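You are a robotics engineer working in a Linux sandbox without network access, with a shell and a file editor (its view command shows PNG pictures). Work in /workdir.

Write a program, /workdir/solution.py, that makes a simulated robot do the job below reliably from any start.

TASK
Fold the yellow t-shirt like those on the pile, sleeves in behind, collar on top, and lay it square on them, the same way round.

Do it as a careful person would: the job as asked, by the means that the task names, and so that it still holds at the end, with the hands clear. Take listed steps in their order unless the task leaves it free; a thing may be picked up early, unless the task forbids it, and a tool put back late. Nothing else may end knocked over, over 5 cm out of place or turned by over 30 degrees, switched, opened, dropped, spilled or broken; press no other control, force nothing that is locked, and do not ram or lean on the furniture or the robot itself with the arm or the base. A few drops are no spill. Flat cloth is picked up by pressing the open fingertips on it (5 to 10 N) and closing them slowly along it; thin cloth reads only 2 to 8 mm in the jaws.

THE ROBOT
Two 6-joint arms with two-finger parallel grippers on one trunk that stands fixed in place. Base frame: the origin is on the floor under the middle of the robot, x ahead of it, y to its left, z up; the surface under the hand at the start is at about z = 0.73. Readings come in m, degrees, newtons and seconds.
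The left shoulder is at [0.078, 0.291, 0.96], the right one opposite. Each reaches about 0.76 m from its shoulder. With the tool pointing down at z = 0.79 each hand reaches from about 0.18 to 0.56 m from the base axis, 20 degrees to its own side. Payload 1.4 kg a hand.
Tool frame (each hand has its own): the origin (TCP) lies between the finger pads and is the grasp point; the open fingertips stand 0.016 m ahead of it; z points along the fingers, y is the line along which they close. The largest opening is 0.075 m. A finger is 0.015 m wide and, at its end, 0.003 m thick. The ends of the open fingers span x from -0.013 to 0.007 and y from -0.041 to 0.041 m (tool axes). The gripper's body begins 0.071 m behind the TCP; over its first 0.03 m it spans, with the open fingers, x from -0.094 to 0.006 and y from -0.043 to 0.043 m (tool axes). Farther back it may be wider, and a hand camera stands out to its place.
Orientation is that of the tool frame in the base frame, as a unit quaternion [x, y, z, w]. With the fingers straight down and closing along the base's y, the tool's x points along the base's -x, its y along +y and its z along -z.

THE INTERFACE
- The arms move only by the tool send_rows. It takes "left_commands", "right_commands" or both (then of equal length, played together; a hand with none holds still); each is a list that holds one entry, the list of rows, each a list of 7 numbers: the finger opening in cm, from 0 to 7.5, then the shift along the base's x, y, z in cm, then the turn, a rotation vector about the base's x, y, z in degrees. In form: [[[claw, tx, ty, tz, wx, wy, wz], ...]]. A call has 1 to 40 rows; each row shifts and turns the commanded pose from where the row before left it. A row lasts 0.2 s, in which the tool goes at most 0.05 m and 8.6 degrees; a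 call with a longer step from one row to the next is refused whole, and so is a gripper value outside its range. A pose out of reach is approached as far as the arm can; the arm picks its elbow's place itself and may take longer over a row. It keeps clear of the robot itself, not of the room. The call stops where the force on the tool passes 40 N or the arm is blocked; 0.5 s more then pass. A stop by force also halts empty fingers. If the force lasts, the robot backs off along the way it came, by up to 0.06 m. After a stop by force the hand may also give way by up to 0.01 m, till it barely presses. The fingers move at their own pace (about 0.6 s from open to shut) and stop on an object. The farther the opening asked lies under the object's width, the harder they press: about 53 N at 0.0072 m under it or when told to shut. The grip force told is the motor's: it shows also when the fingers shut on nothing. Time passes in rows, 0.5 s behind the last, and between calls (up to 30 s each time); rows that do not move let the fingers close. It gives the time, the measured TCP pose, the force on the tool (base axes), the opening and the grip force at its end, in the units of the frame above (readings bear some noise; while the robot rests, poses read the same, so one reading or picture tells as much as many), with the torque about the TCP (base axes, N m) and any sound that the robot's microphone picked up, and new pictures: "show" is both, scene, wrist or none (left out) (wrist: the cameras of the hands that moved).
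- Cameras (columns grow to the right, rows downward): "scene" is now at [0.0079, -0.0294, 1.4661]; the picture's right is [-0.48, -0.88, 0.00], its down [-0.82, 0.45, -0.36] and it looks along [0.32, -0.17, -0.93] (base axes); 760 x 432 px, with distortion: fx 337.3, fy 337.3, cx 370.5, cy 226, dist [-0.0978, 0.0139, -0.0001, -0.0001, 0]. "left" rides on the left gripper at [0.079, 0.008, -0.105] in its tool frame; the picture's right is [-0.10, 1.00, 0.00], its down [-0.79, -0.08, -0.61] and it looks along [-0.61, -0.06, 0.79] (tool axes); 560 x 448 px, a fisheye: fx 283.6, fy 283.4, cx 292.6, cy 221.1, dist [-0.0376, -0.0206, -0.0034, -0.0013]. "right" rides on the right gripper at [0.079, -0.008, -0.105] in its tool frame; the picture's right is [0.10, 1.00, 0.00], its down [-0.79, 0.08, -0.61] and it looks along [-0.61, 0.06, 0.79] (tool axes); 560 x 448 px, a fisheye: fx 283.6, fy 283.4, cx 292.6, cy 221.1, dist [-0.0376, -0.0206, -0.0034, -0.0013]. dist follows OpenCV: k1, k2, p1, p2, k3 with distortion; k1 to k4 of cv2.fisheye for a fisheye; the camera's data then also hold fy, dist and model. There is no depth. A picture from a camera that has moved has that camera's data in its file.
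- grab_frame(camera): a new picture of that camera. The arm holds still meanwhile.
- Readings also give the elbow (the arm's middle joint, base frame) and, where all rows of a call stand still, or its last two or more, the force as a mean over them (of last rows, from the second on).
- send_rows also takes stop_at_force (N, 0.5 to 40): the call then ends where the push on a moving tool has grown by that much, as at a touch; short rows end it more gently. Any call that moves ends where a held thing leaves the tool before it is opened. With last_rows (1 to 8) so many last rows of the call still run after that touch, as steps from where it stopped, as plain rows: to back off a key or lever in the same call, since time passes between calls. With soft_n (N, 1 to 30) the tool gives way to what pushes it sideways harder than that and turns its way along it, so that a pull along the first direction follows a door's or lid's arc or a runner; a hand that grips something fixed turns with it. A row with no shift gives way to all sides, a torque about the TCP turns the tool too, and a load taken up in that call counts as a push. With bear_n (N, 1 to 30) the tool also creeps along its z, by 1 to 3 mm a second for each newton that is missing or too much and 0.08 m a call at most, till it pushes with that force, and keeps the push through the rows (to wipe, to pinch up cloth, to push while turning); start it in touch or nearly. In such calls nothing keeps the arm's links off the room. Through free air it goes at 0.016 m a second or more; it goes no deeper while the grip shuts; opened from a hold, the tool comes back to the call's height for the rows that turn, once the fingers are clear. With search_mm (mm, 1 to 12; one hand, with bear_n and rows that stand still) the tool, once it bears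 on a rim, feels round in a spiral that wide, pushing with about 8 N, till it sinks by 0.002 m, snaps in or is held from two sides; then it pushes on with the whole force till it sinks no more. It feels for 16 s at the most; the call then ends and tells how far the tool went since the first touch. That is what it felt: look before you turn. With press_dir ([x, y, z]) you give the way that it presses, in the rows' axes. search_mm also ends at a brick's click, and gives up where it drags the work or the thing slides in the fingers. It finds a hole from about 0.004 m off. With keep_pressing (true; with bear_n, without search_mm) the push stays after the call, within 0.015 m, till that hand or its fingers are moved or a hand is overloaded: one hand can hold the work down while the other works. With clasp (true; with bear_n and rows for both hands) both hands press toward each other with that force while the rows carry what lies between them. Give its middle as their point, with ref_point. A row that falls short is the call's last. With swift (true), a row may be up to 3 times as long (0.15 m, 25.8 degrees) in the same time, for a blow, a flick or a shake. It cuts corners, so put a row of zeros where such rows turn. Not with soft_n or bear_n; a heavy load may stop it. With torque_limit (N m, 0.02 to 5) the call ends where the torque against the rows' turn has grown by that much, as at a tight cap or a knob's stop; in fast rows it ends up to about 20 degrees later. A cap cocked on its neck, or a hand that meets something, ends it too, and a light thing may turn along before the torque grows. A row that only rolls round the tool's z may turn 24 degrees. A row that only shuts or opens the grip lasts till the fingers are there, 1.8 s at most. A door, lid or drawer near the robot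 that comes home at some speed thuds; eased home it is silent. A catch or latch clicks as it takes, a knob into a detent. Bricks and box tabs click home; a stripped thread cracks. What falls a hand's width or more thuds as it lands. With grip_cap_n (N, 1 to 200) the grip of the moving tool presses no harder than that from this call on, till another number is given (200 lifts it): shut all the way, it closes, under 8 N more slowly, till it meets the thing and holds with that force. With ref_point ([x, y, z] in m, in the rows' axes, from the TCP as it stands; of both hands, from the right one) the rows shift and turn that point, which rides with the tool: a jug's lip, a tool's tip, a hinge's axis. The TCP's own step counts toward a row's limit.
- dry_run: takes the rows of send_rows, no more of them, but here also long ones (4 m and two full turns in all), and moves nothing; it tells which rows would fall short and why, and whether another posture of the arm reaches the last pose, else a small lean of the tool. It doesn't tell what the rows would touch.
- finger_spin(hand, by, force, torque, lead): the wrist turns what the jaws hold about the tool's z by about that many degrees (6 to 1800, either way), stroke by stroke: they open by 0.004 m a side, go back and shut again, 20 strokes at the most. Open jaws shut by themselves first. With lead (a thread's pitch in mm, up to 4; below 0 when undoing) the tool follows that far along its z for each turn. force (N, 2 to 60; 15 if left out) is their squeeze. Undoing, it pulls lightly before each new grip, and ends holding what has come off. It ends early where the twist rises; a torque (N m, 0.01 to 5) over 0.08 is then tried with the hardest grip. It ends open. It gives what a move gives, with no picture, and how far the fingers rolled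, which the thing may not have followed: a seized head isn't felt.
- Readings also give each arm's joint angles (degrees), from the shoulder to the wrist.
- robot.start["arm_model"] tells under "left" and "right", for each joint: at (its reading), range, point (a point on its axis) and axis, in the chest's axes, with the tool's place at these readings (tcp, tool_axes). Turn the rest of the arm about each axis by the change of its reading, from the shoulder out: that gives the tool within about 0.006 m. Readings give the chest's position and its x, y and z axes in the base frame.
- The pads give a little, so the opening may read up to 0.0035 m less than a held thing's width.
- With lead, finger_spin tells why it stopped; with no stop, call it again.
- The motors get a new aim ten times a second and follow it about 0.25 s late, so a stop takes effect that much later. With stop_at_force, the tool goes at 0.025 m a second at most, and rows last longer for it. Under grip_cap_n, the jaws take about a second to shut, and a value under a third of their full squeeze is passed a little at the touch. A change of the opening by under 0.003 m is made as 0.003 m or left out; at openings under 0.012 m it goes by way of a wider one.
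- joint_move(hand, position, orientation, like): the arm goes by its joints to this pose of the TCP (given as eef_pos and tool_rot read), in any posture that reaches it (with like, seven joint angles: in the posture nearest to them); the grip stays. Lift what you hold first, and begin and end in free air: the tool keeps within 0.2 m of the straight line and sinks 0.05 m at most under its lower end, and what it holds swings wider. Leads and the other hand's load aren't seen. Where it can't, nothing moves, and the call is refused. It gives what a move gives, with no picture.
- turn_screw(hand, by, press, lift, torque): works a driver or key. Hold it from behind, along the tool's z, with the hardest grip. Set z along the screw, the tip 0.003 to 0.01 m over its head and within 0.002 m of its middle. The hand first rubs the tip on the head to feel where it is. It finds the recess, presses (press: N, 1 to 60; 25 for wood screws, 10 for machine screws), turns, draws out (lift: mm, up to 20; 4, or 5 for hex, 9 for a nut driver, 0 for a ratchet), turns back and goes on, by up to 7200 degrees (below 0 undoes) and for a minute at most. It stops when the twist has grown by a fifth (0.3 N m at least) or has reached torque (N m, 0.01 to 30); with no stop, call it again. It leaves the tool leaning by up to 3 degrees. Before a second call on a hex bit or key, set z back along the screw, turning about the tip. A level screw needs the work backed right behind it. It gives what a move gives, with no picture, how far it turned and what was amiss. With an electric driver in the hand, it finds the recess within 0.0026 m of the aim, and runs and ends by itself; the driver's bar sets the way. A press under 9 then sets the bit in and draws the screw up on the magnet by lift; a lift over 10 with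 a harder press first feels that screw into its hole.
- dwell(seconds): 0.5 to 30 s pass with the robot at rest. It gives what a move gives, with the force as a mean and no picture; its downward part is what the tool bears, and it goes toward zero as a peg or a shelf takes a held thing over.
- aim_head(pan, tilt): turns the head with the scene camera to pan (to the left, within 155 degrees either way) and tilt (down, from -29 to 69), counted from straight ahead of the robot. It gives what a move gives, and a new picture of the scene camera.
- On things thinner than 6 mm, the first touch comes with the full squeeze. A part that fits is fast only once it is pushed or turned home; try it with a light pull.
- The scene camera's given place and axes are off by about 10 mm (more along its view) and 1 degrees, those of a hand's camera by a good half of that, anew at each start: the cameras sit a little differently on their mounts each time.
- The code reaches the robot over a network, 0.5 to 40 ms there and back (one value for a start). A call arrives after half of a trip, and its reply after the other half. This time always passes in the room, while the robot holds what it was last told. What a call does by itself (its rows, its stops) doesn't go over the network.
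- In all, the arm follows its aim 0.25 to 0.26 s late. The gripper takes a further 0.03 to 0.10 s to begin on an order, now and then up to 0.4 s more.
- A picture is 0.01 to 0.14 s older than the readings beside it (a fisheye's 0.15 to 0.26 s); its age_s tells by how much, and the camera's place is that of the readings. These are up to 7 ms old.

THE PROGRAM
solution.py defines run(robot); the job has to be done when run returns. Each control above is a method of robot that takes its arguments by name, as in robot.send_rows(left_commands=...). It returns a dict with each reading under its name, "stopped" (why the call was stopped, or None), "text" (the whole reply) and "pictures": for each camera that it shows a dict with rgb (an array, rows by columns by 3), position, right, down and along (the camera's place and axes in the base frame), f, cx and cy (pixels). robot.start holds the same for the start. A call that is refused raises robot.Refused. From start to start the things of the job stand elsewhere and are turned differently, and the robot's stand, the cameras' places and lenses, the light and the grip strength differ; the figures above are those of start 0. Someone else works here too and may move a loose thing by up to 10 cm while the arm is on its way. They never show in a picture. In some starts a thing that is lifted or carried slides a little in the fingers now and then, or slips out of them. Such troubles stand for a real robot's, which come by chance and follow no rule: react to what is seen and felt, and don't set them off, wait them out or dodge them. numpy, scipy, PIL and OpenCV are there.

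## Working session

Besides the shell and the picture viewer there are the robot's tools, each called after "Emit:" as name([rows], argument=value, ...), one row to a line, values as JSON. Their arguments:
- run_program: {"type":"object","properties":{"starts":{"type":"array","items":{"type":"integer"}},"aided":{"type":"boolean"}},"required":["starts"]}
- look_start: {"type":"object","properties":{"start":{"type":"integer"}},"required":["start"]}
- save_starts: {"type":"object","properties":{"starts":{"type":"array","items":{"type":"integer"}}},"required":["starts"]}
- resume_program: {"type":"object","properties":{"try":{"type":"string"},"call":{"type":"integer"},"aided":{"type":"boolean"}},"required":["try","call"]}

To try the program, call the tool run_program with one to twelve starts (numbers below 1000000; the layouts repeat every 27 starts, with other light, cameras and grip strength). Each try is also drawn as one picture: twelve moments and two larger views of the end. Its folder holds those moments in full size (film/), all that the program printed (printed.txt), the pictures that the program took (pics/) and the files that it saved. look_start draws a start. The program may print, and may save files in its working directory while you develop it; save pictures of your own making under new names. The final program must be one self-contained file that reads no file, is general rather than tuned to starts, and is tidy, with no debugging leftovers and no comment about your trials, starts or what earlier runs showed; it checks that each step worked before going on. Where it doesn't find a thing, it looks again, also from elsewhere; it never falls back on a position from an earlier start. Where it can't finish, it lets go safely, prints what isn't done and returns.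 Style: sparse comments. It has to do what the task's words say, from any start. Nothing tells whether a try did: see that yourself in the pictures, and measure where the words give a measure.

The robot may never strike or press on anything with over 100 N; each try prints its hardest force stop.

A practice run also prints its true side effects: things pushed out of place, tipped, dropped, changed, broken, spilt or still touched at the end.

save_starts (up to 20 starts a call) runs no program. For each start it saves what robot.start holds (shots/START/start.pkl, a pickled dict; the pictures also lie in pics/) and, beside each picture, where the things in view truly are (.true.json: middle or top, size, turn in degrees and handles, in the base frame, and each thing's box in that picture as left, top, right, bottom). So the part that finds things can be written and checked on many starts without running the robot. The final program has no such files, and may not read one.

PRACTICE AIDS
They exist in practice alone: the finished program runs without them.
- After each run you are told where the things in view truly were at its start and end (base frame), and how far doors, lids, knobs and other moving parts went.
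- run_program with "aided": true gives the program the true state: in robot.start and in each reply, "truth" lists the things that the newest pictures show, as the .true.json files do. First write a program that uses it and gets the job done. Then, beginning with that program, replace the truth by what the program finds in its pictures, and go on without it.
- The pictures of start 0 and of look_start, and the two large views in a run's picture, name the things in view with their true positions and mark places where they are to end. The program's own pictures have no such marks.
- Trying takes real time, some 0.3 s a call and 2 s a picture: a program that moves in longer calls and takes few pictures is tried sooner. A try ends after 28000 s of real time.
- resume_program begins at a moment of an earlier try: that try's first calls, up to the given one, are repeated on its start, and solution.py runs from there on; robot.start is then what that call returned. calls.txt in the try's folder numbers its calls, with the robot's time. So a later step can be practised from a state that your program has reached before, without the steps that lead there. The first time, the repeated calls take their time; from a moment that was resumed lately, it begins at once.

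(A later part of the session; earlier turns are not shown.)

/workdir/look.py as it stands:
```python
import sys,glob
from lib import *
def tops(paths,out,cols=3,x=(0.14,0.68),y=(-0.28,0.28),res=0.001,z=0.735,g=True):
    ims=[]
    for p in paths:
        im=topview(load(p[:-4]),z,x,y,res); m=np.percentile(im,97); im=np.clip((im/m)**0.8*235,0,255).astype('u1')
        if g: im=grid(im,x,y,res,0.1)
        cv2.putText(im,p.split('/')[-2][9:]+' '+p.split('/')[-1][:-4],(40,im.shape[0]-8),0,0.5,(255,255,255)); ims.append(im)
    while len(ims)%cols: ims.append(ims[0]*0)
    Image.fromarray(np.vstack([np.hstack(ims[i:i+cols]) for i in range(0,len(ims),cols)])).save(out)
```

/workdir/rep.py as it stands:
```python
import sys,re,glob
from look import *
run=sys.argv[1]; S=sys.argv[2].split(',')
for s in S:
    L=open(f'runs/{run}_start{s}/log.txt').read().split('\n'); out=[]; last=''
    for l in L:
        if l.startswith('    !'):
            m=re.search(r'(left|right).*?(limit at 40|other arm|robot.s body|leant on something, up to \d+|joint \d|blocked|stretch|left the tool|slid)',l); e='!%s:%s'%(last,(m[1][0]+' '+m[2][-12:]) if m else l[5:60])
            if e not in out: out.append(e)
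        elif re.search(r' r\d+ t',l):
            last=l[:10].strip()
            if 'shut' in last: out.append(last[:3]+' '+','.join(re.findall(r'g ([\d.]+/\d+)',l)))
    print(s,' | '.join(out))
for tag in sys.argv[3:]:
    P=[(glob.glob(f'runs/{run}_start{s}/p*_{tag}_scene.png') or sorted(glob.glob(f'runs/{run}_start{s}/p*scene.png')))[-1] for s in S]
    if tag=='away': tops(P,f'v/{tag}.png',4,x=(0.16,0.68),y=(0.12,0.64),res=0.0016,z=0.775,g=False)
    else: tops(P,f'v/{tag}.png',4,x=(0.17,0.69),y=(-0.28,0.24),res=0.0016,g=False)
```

```bash
cd /workdir && python3 rep.py 018 10,3,19,8,16,7,20,5,9,18,14,21 op2_park op3_park
```

```text
10 !op1 over:r other arm | op1 40.3/0,40.3/0 | !op1 shut:r other arm | !op1 down:l blocked | !op1 free:l other arm | !op1 park:l other arm | !op2 over:l other arm | !op2 over:r other arm | op2 40.3/0,39.9/1 | !op2 shut:r other arm | !op2 free:l other arm | !op2 park:l other arm | !op3 over:l other arm | !op3 over:r other arm | op3 39.9/0,39.5/0 | !op3 shut:l other arm | !op3 shut:r other arm | !op3 up:l other arm | !op3 up:r other arm | !op3 down:l other arm | !op3 down:r other arm | !op3 down:l blocked | !op3 free:l other arm | !op4 over: stopped in row 16 (left hand): the force on the tool p | !op4 press:l limit at 40 | op4 0.0/42,3.2/15 | !op4 shut:l blocked | op4 0.0/41,3.2/15 | !op4 up:l other arm | !away:l joint 4
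3 op1 39.9/0,39.9/0 | !op1 shut:l other arm | !op1 free:r other arm | !op1 park:r other arm | !op2 over:l other arm | !op2 over:r other arm | op2 40.3/0,39.9/0 | !op2 shut:l other arm | !op2 shut:r other arm | !op2 shut:l blocked | !op2 up:l other arm | !op2 up:r other arm | !op2 down:l other arm | !op2 down:r other arm | !op2 down:l blocked | !op2 free:l other arm | !op2 free:r other arm | !op2 free:l blocked | !op2 park:l other arm | !op2 park:r other arm | !op2 park:l blocked | !op3a over:l other arm | !op3a over:r other arm | !op3a over:l blocked | op3 39.9/0,40.3/0 | !op3a shut:l other arm | !op3a shut:r other arm | !op3a shut:l blocked | !op3a up:l other arm | !op3a up:r other arm | !op3a down:l other arm | !op3a down:r other arm | !op3a down:l blocked | !op3a free:l other arm | !op3a free:r other arm | !op3a park:r other arm | op3 4.6/9,2.3/9 | op4 5.0/8,1.7/53 | !op4 down:l robot's body | !op4 free:l robot's body | !back:l robot's body | !away:l robot's body
19 op1 39.9/0,39.8/0 | !op1 shut:l other arm | !op1 shut:r ing, up to 5 | !op1 free:l ng, up to 10 | !op1 park:l other arm | !op1 park:r other arm | !op1 park:l ng, up to 12 | !op2 over:l other arm | !op2 over:r ng, up to 10 | op2 39.9/0,40.5/0 | !op2 shut:l other arm | !op2 shut:r ing, up to 6 | !op2 free:r ing, up to 6 | !op2 park:l other arm | !op2 park:r other arm | !op2 park:l ing, up to 7 | !op3a over:l other arm | !op3a over:r other arm | !op3a over:r ing, up to 4 | op3 39.4/0,39.8/0 | !op3a shut:l other arm | !op3a shut:r other arm | !op3a shut:l ing, up to 4 | !op3a shut:l blocked | !op3a up:l other arm | !op3a up:l ing, up to 4 | !op3a down:l other arm | !op3a down:r other arm | !op3a down:l ing, up to 6 | !op3a free:r other arm | !op3a free:l ing, up to 8 | !op3a park:l other arm | !op3a park:r other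 arm | !op3a park:l blocked | !op3 over:r other arm | !op3 over:l ing, up to 7 | op3 39.6/0,40.5/0 | !op3 shut:l other arm | !op3 shut:r other arm | !op3 shut:l ing, up to 9 | !op3 up:r other arm | !op3 down:r other arm | !op3 down:l blocked | !op3 free:r other arm | op4 0.5/0,0.9/0 | !op4 up:r ing, up to 6
8 !op1 over:l other arm | op1 39.9/0,40.0/0 | !op1 shut:l other arm | !op1 free:r other arm | !op2 over:l other arm | op2 39.0/0,39.9/0 | !op2 shut:l other arm | !op2 free:r other arm | !op2 park:l other arm | !op2 park:r other arm | !op2 park:l blocked | !op3a over:l other arm | !op3a over:r other arm | op3 40.4/0,40.0/0 | !op3a shut:l other arm | !op3a shut:r other arm | !op3a shut:l blocked | !op3a up:l other arm | !op3a up:r other arm | !op3a down:l other arm | !op3a down:r other arm | !op3a down:l blocked | !op3a free:r other arm | !op3a park:l other arm | !op3a park:r other arm | !op3 over:l other arm | !op3 over:r other arm | op3 40.1/0,40.0/0 | !op3 shut:l other arm | !op3 up:l other arm | !op4 over: stopped in row 13 (right hand): the force on the tool  | !op4 press:l limit at 40 | op4 51.9/0,53.4/1 | !op4 shut: stopped in row 4 (right hand): the force on the tool p | op4 0.0/44,0.0/39 | !op4 free:r stretch | !away:l joint 4
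16 op1 3.7/12,3.7/11 | op2 4.1/9,2.7/56 | !op2 park:l other arm | !op2 park:r ing, up to 4 | !op3 over:l other arm | !op3 over:r other arm | !op3 over:l blocked | op3 40.5/0,39.6/0 | !op3 shut:l other arm | !op3 shut:r other arm | !op3 shut:l blocked | !op3 up:l other arm | !op3 up:r other arm | !op3 up:l blocked | !op3 down:l other arm | !op3 down:r other arm | !op3 down:l blocked | !op3 free:l other arm | !op4 press: stopped in row 3 (left hand): the force on the tool pa | op4 46.7/0,45.6/0 | !op4 shut:l limit at 40 | op4 0.0/43,0.0/42 | !away:l joint 4
7 op1 39.5/0,39.4/0 | !op1 shut:l other arm | !op1 shut:l ing, up to 9 | !op1 up:l ing, up to 6 | op2 3.7/15,3.5/10 | !op3 over:l limit at 40 | op3 4.5/14,3.5/11 | op4 3.4/54,3.5/54 | !op4 free:l joint 4 | !away:l joint 4
20 op1 39.8/1,40.1/0 | !op1 shut:r other arm | !op1 up:l other arm | !op1 free:l other arm | !op1 park:l other arm | !op1 park:r other arm | !op1 park:l blocked | !op2 over:l other arm | !op2 over:r other arm | op2 39.4/0,40.1/0 | !op2 shut:l other arm | !op2 park:l other arm | !op2 park:r other arm | !op3 over:l other arm | !op3 over:r other arm | op3 40.1/0,40.1/0 | !op3 shut:l other arm | !op3 shut:r other arm | !op3 up:l other arm | !op3 up:r other arm | !op3 up:l blocked | !op3 down:l other arm | !op3 down:r other arm | !op3 free:l other arm | !op4 over: stopped in row 14 (right hand): the force on the tool  | !op4 press: stopped in row 4 (right hand): the force on the tool p | op4 53.0/0,53.7/0 | !op4 shut:l limit at 40 | op4 0.0/42,0.0/40 | !op4 free:r stretch | !away:l joint 4
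5 op1 4.0/16,3.6/13 | op2 0.0/45,3.6/6 | !op2 again:l other arm | op2 40.0/0 | !op2 shut:l other arm | !press:l limit at 40 | op3 4.0/16,2.4/8 | op4 4.4/7,3.6/59
9 op1 4.2/10,4.6/14 | op2 4.2/9,1.9/54 | op2 3.4/6 | !op2 shut:r ng, up to 12 | !op2 up:r ng, up to 10 | !op2 park:l other arm | !op2 park:r other arm | !op3a over:l other arm | !op3a over:r other arm | !op3a over:l blocked | op3 40.3/0,40.3/0 | !op3a shut:r other arm | !op3a up:r other arm | !op3a down:r other arm | !op3a free:l other arm | op3 4.6/16,4.2/54 | op4 4.6/9,4.6/6 | !away:l joint 4
18 op1 3.7/11,4.2/14 | !op1 shut:l ing, up to 7 | !op1 up:r ing, up to 5 | !op1 park:r other arm | !op2 over:l other arm | !op2 over:r other arm | op2 40.4/0,39.9/0 | !op2 shut:l other arm | !op2 shut:r other arm | !op2 shut:l blocked | !op2 up:l other arm | !op2 up:r other arm | !op2 up:l blocked | !op2 down:l other arm | !op2 down:r other arm | !op2 free:r other arm | op3 3.7/20,3.7/14 | op3 0.6/0,3.4/18 | op3 4.2/59 | op4 0.0/46,4.3/9 | !op4 free:r stretch | !away:l joint 4
14 op1 4.0/18,3.6/10 | op2 4.0/16,3.2/14 | op3 4.3/54,6.8/18 | op4 4.3/12,4.0/16 | !op4 down:r other arm | !back:r other arm | !away:l joint 4
21 op1 39.9/0,40.5/0 | !op1 shut:r other arm | !op1 free:l other arm | !op1 park:l other arm | !op1 park:r other arm | !op2 over:r other arm | op2 40.5/0,40.3/0 | !op2 shut:r other arm | !op2 shut:l ing, up to 6 | !op2 up:l ing, up to 5 | op3 4.3/49,4.1/10 | op4 1.7/50,4.3/8
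```

View /workdir/v/op2_park.png

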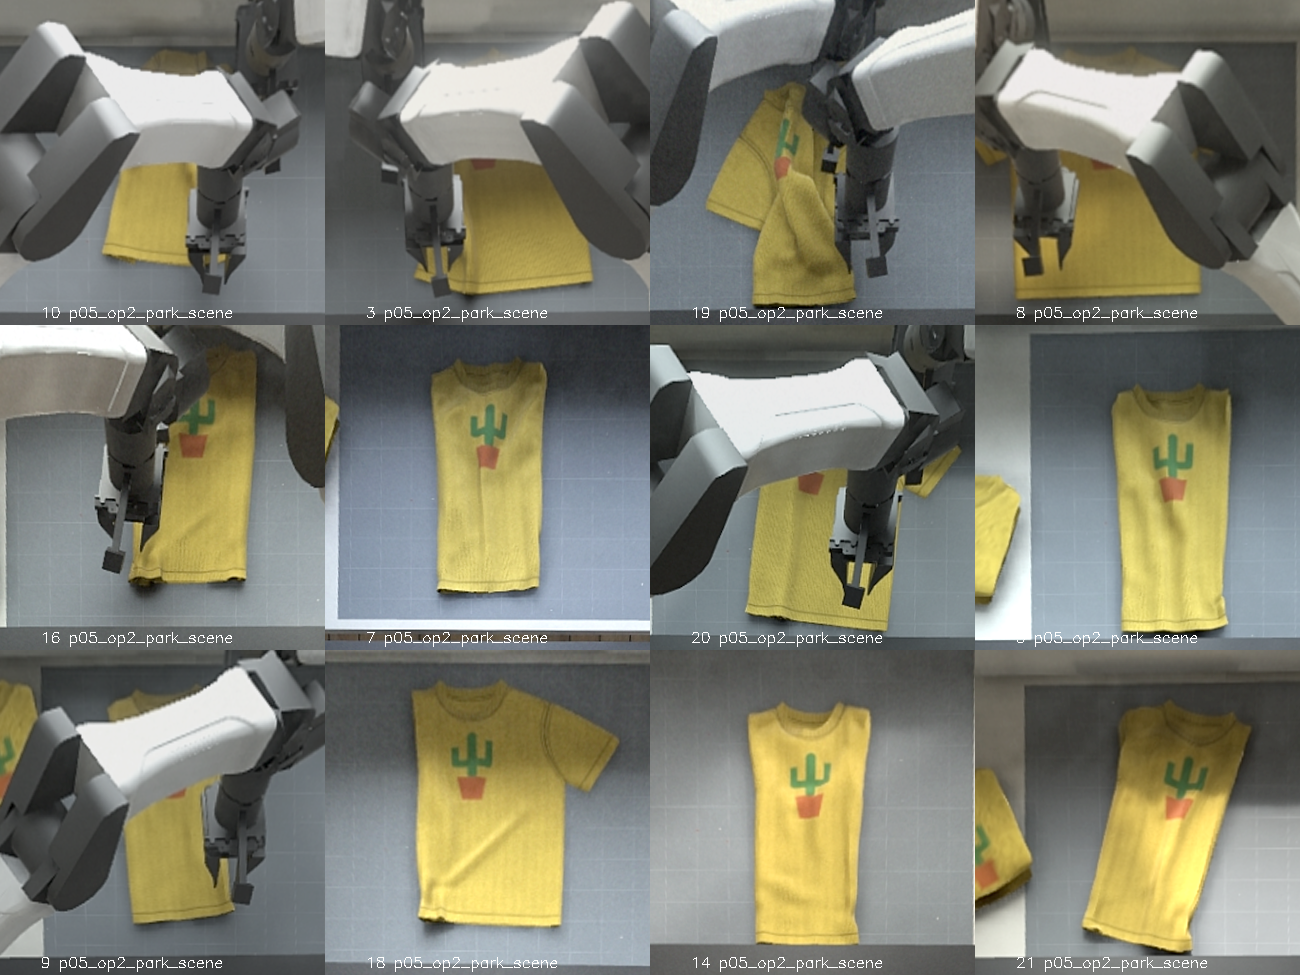

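View /workdir/v/op3_park.png

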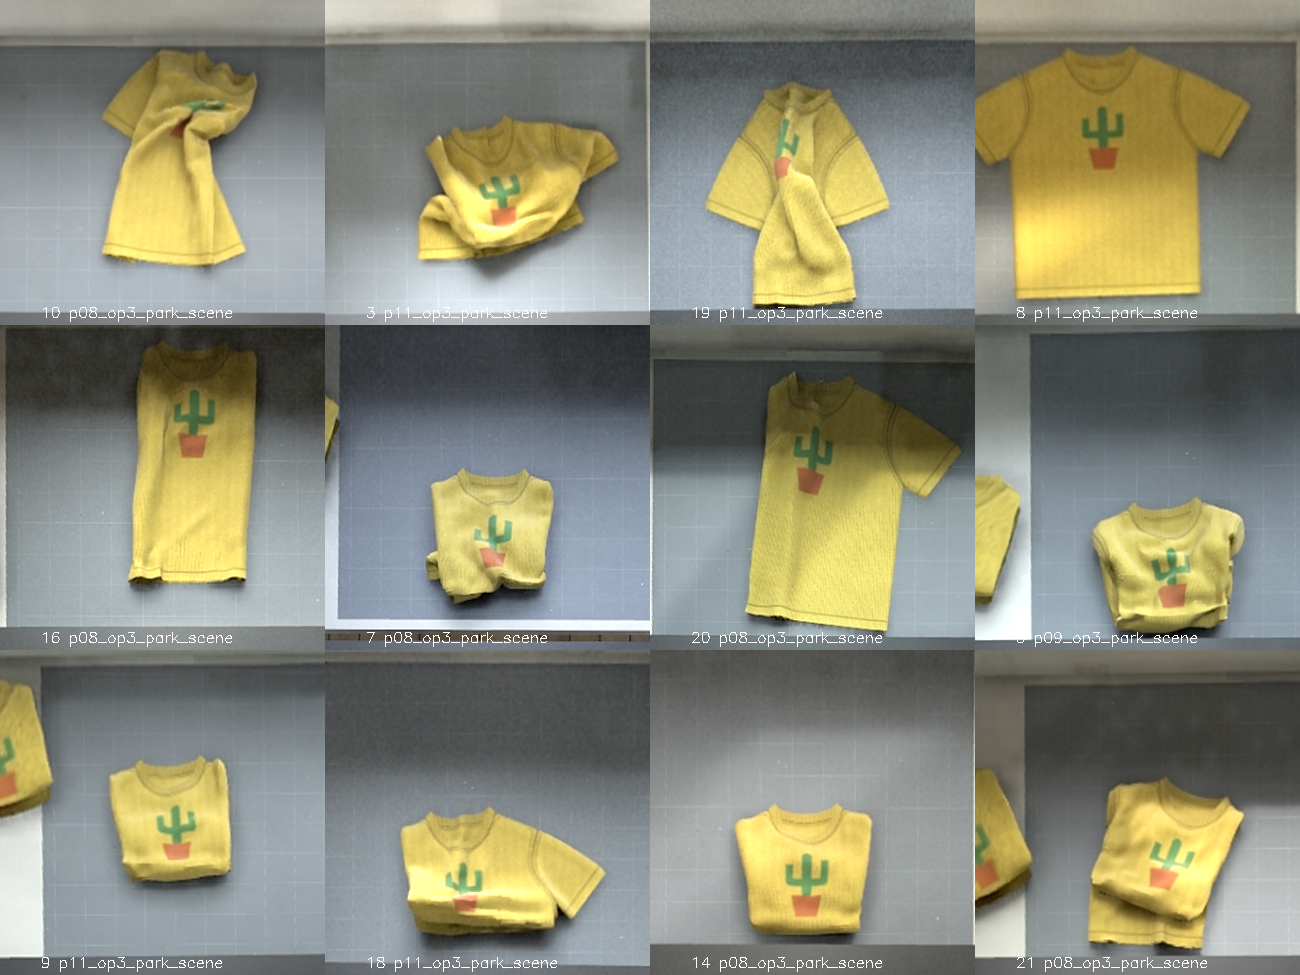

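```bash
cd /workdir && ls && wc -l *.py && cat base.py kin.py see.py
```

```text
base.py
dry.py
exp.py
exp_010.py
exp_015.py
exp_016.py
exp_017.py
exp_fold1.py
fake.py
fitcol.py
kin.py
lib.py
look.py
pics
reach.py
rep.py
runs
scan.py
see.py
setlay.py
setvar.py
shots
solution.py
start0
v
    71 base.py
    37 dry.py
   209 exp.py
   153 exp_010.py
   207 exp_015.py
   133 exp_016.py
   113 exp_017.py
   100 exp_fold1.py
    26 fake.py
    36 fitcol.py
   112 kin.py
    42 lib.py
    10 look.py
    16 reach.py
    17 rep.py
    18 scan.py
    36 see.py
     7 setlay.py
     7 setvar.py
   428 solution.py
  1778 total
import time
import numpy as np
from scipy.spatial.transform import Rotation as Rot
A = np.array
TIP = A([0.004, 0, 0.016])
TABLE = 0.73

def log(*a):
    print(*a, file=open('log.txt', 'a'))

def angles_of(R):
    e = (R * Rot.from_quat([0, 1, 0, 0]).inv()).as_euler('ZXY', degrees=True)
    return A([e[0], -e[2], e[1]])

class Bot:
    def __init__(s, robot):
        s.r = robot; s.last = robot.start; s.t0 = time.time()
        s.claw = {h: (7.5 if s.last[h + '_finger_gap'] > 0.07 else 0 if s.last[h + '_finger_force'] > 4 else round(100 * s.last[h + '_finger_gap'], 1)) for h in ('left', 'right')}
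        s.cmd = {h: s.pose(h) for h in s.claw}
    def pose(s, h):
        R = Rot.from_quat(s.last[h + '_tool_rot'])
        return A(s.last[h + '_eef_pos']) + R.apply(TIP), R
    def gap(s, h): return s.last[h + '_finger_gap']
    def build(s, way, step=0.04, most=8.0):
        hands = [h for h in s.claw if any(h in w for w in way)]
        cur = {h: (*s.cmd[h], s.claw[h]) for h in hands}; rows = {h: [] for h in hands}
        for w in way:
            tg = {}
            for h in hands:
                t = list(w.get(h, ())) + [None] * 3
                tg[h] = tuple(c if v is None else v for c, v in zip(cur[h], t))
            n = w.get('n', 1)
            for h in hands:
                n = max(n, int(np.ceil(np.linalg.norm(tg[h][0] - cur[h][0]) / w.get('step', step) - 1e-6)), int(np.ceil(np.degrees((tg[h][1] * cur[h][1].inv()).magnitude()) / most - 1e-6)))
            for h in hands:
                p0, R0, c0 = cur[h]; p1, R1, c1 = tg[h]; rv = (R1 * R0.inv()).as_rotvec()
                prev = p0 - R0.apply(TIP)
                for i in range(1, n + 1):
                    f = i / n; R = Rot.from_rotvec(rv * f) * R0; p = p0 + (p1 - p0) * f - R.apply(TIP)
                    rows[h].append([float(v) for v in (c0 + (c1 - c0) * f, *((p - prev) * 100), *np.degrees(rv / n))]); prev = p
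                cur[h] = tg[h]
        return rows, cur
    def go(s, way, tag='', show=None, **k):
        rows, cur = s.build(way); n = len(next(iter(rows.values())))
        for i in range(0, n, 40):
            kk = dict(k)
            if show and i + 40 >= n: kk['show'] = show
            s.last = s.r.send_rows(**{h + '_commands': [v[i:i + 40]] for h, v in rows.items()}, **kk)
            cut = s.last['stopped'] or 'out of reach' in s.last['text']
            if cut: break
        L = s.last
        msg = '%-10s r%.0f t%.1f' % (tag, time.time() - s.t0, L['time'])
        for h in rows:
            s.cmd[h] = cur[h][:2]; s.claw[h] = cur[h][2]
            p, R = s.pose(h)
            msg += ' | %s %.3f %.3f %.3f (%d %d %d) e%s Fz %.0f g %.1f/%.0f' % (h[0], *p, *angles_of(R), ((p - s.cmd[h][0]) * 1000).round().astype(int), L[h + '_wrist_force'][2], L[h + '_finger_gap'] * 1000, L[h + '_finger_force'])
            if cut: s.cmd[h] = s.pose(h)
        log(msg)
        for line in L['text'].split('\n'):
            if line and line.split(':')[0].split('_')[0] not in ('time', 'left', 'right', 'chest position', 'chest axes', 'head pan, tilt', 'stops so far') and 'joints allow' not in line and 'pictures' not in line: log('    !', line[:200])
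        if show:
            from PIL import Image
            import json
            s.count = getattr(s, 'count', 0) + 1
            for name, c in L['pictures'].items():
                f = 'p%02d_%s_%s' % (s.count, tag.replace(' ', '_'), name)
                Image.fromarray(c['rgb']).save(f + '.png'); json.dump({k: (v.tolist() if hasattr(v, 'tolist') else v) for k, v in c.items() if k != 'rgb'}, open(f + '.json', 'w'))
        return not cut
    def shirt(s):
        for t in s.last.get('truth', []):
            if t['name'] == 'yellow t-shirt': return t
from scipy.optimize import least_squares
SIDE = {'left': 1, 'right': -1}
UP = A([0, 0, 1.0])
SHELL = A([[x, y, z, 0.004] for x in (-0.092, 0.004) for y in (-0.052, 0.052) for z in (-0.073, -0.101)]
          + [[0.079 + a, b, -0.105 + c, 0.004] for a in (-0.015, 0.015) for b in (-0.015, 0.015) for c in (-0.015, 0.015)]
          + [[-0.06, 0, -0.045, 0.006], [-0.03, 0, -0.02, 0.006], [-0.044, 0, -0.125, 0.033]])
BALLS = A([[-0.07, -0.03, -0.086, 0.033], [-0.07, 0.03, -0.086, 0.033], [-0.018, -0.03, -0.086, 0.033], [-0.018, 0.03, -0.086, 0.033],
           [-0.044, 0, -0.125, 0.033], [0.079, 0, -0.105, 0.024], [0.035, 0, -0.115, 0.012], [-0.025, 0, -0.04, 0.033], [0, 0, 0, 0.02]])


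def unit(a):
    return A([np.cos(np.radians(a)), np.sin(np.radians(a)), 0])


def turn(angles):
    """(yaw, tilt, lean): tilt points the fingers ahead along yaw, lean to the left of it."""
    a = np.asarray(angles, float)
    return Rot.from_euler('ZXY', a[..., [0, 2, 1]] * [1, 1, -1] + [0, 0, 180], degrees=True)


def dot(a, b):
    return (a * b).sum(-1, keepdims=True)


def chain(hand, tip, M):
    """Joint places, joint axes and joint overshoots of an arm, for tool axes M (n, 3, 3)."""
    base = A([0.06, 0.3 * SIDE[hand], 0.96])
    wrist = tip - M @ (TIP + [0.044, 0, 0.1675])
    er = (wrist - base) * [1, 1, 0]
    er /= np.sqrt(dot(er, er))
    z = M[..., 2]
    pitch = np.arctan2(dot(z, er), z[:, 2:]) % (2 * np.pi)
    fore = wrist - 0.0739 * (np.sin(pitch) * er + np.cos(pitch) * UP)
    r, h = dot(fore - base, er) - 0.02, fore[:, 2:] - base[2]
    span = np.hypot(r, h)
    bend = np.arccos(np.clip((span ** 2 - 0.264 ** 2 - 0.2521 ** 2) / (2 * 0.264 * 0.2521), -1, 1))
    q2 = np.arctan2(r, h) - np.arctan2(0.2521 * np.sin(bend), 0.264 + 0.2521 * np.cos(bend))
    q4 = np.degrees(pitch - q2 - bend) - 13.74
    out = np.sin(pitch) * UP - np.cos(pitch) * er
    q6 = np.degrees(np.arctan2(dot(M[..., 1], out), -dot(M[..., 0], out)))
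    shoulder = base + 0.02 * er
    elbow = shoulder + 0.264 * (np.sin(q2) * er + np.cos(q2) * UP)
    across = np.cross(UP, er)
    places = np.stack([base + 0 * er, shoulder, elbow, fore, wrist, wrist], 1)
    axes = np.stack([UP + 0 * er, across, across, across, out, z], 1)
    return places, axes, np.hstack([span - 0.497, 0.15 - span, 0.002 * (abs(q4) - 82), 0.002 * (abs(q6) - 112)])


def give(hand, tip, angles):
    """How far the soft joints let the tip go for each newton pushing it up."""
    places, axes, _ = chain(hand, tip, turn([angles]).as_matrix())
    J = np.cross(axes[0], tip - places[0])
    return (J.T / [80, 80, 80, 30, 30, 30]) @ J[:, 2]


def outside(*gaps):
    g = np.stack(gaps)
    return np.sqrt((np.maximum(g, 0) ** 2).sum(0)) + np.minimum(g.max(0), 0)


class Room:
    def __init__(self, wall, left, pile):
        self.wall, self.left, self.pile, self.height = wall, left, pile, 0.042

    def strain(self, tips, angles):
        """Overshoots (m) of reach and clearance for angles (n, hands, 3)."""
        over, balls = [], []
        for i, (hand, tip) in enumerate(tips.items()):
            M = turn(angles[:, i]).as_matrix()
            places, axes, joints = chain(hand, tip, M)
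            elbow, fore, wrist = places[:, 2], places[:, 3], places[:, 4]
            along = (elbow - fore) / 0.2521
            arm = np.stack([wrist, wrist + 0.064 * axes[:, 4], fore, elbow]
                           + [fore + along * s + np.cross(axes[:, 2], along) * (0.55 * s - 0.026) for s in (0.04, 0.08, 0.12, 0.16, 0.2)], 1)
            balls.append(np.hstack([tip + (BALLS[:, :3] - TIP) @ M.transpose(0, 2, 1), arm]))
            P = np.hstack([tip + (SHELL[:, :3] - TIP) @ M.transpose(0, 2, 1), arm[:, :3]])
            x, y, z = P.transpose(2, 0, 1)
            centre, heading = self.pile
            gaps = [np.where(np.arange(P.shape[1]) < 16, z - TABLE, 1), self.wall - x, self.left - y,
                    outside(self.wall - 0.052 - x, abs(z - 0.915) - 0.02),
                    np.minimum(outside(x - 0.163, z - 0.855, 0.79 - z), outside(np.hypot(x - 0.06, abs(y) - 0.3) - 0.068, z - 1.0)),
                    outside(abs((P - centre) @ unit(heading)) - 0.105, abs((P - centre) @ unit(heading + 90)) - 0.095, z - TABLE - self.height)]
            radius = np.r_[SHELL[:, 3], 0.04, 0.05, 0.04]
            over += [joints, 0.012 - (np.stack(gaps, 1) - radius).min(2)]
        if len(balls) == 2:
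            radius = np.r_[BALLS[:, 3], 0.04, 0.042, 0.046, 0.058, 0.031, 0.041, 0.051, 0.062, 0.072]
            gap = np.linalg.norm(balls[0][:, :, None] - balls[1][:, None], axis=3) - radius[:, None] - radius
            over.append(0.018 - gap.min((1, 2))[:, None])
        return np.hstack(over)

    def postures(self, tips, wish, stiff=(1.5, 1, 1), guess=None):
        """The angles nearest to the wished ones that are in reach and clear, their overshoot and their cost."""
        x0 = A([wish[h] for h in tips], float).ravel()
        weight = np.tile(stiff, len(tips))

        def cost(X):
            over = self.strain(tips, X.reshape(len(X), -1, 3))
            return np.hstack([(X - x0) * weight, 8000 * np.maximum(over, 0)])

        def slope(x):
            c = cost(np.vstack([x, x + 0.05 * np.eye(len(x))]))
            return (c[1:] - c[0]).T / 0.05

        first = x0 if guess is None else A([guess[h] for h in tips], float).ravel()
        best = None
        for k in ([0, 0, 0], [0, 20, 0], [0, -12, 0], [25, 10, 0], [-25, 10, 0]):
            fit = least_squares(lambda x: cost(x[None])[0], first + np.tile(k, len(tips)), slope, max_nfev=25, xtol=1e-3, ftol=1e-3)
            if best is None or fit.cost < best.cost:
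                best = fit
            if best.fun[len(x0):].max() < 12:
                break
        return dict(zip(tips, best.x.reshape(-1, 3))), best.fun[len(x0):].max() / 8000, best.cost
import cv2
RES = 0.002
XS, YS = np.arange(0.14, 0.8, RES), np.arange(-0.5, 0.72, RES)
GRID = np.stack(np.meshgrid(XS, YS, indexing='ij'), -1)


def project(cam, P):
    d = P - A(cam['position'])
    x, y, z = d @ A(cam['right']), d @ A(cam['down']), d @ A(cam['along'])
    k = cam['dist']
    if cam['model'] == 'fisheye':
        r = np.hypot(x, y) + 1e-12
        t = np.arctan2(r, z)
        scale, seen = t * np.polyval([*k[3::-1], 1], t * t) / r, t < 1.1
    else:
        z = np.maximum(z, 1e-6)
        r2 = (x * x + y * y) / z ** 2
        scale, seen = np.polyval([k[4], k[1], k[0], 1], np.minimum(r2, 4)) / z, r2 < 3.5
    return np.where(seen, cam['f'] * x * scale + cam['cx'], -9), np.where(seen, cam['fy'] * y * scale + cam['cy'], -9)


def sample(cam, image, xy, z):
    u, v = project(cam, np.concatenate([xy, np.full_like(xy[..., :1], z)], -1))
    return cv2.remap(image, u.astype('f4'), v.astype('f4'), cv2.INTER_LINEAR)


def cloth_mask(rgb):
    r, g, b = cv2.GaussianBlur(rgb, (0, 0), 0.7).astype('f4').transpose(2, 0, 1)
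    return ((np.minimum(r, g) - b) / (np.maximum(r, g) + 12) > 0.3).astype('u1')


def blob(mask, near):
    mask = cv2.morphologyEx(mask, cv2.MORPH_OPEN, np.ones((3, 3), 'u1'))
    outlines = [c for c in cv2.findContours(mask, cv2.RETR_EXTERNAL, cv2.CHAIN_APPROX_NONE)[0] if cv2.contourArea(c) * RES ** 2 > 0.01]
    c = min(outlines, key=lambda c: np.linalg.norm(GRID[c[:, 0, 1], c[:, 0, 0]].mean(0) - near[:2]))
    return GRID[cv2.drawContours(mask * 0, [c], -1, 1, -1) > 0]
```

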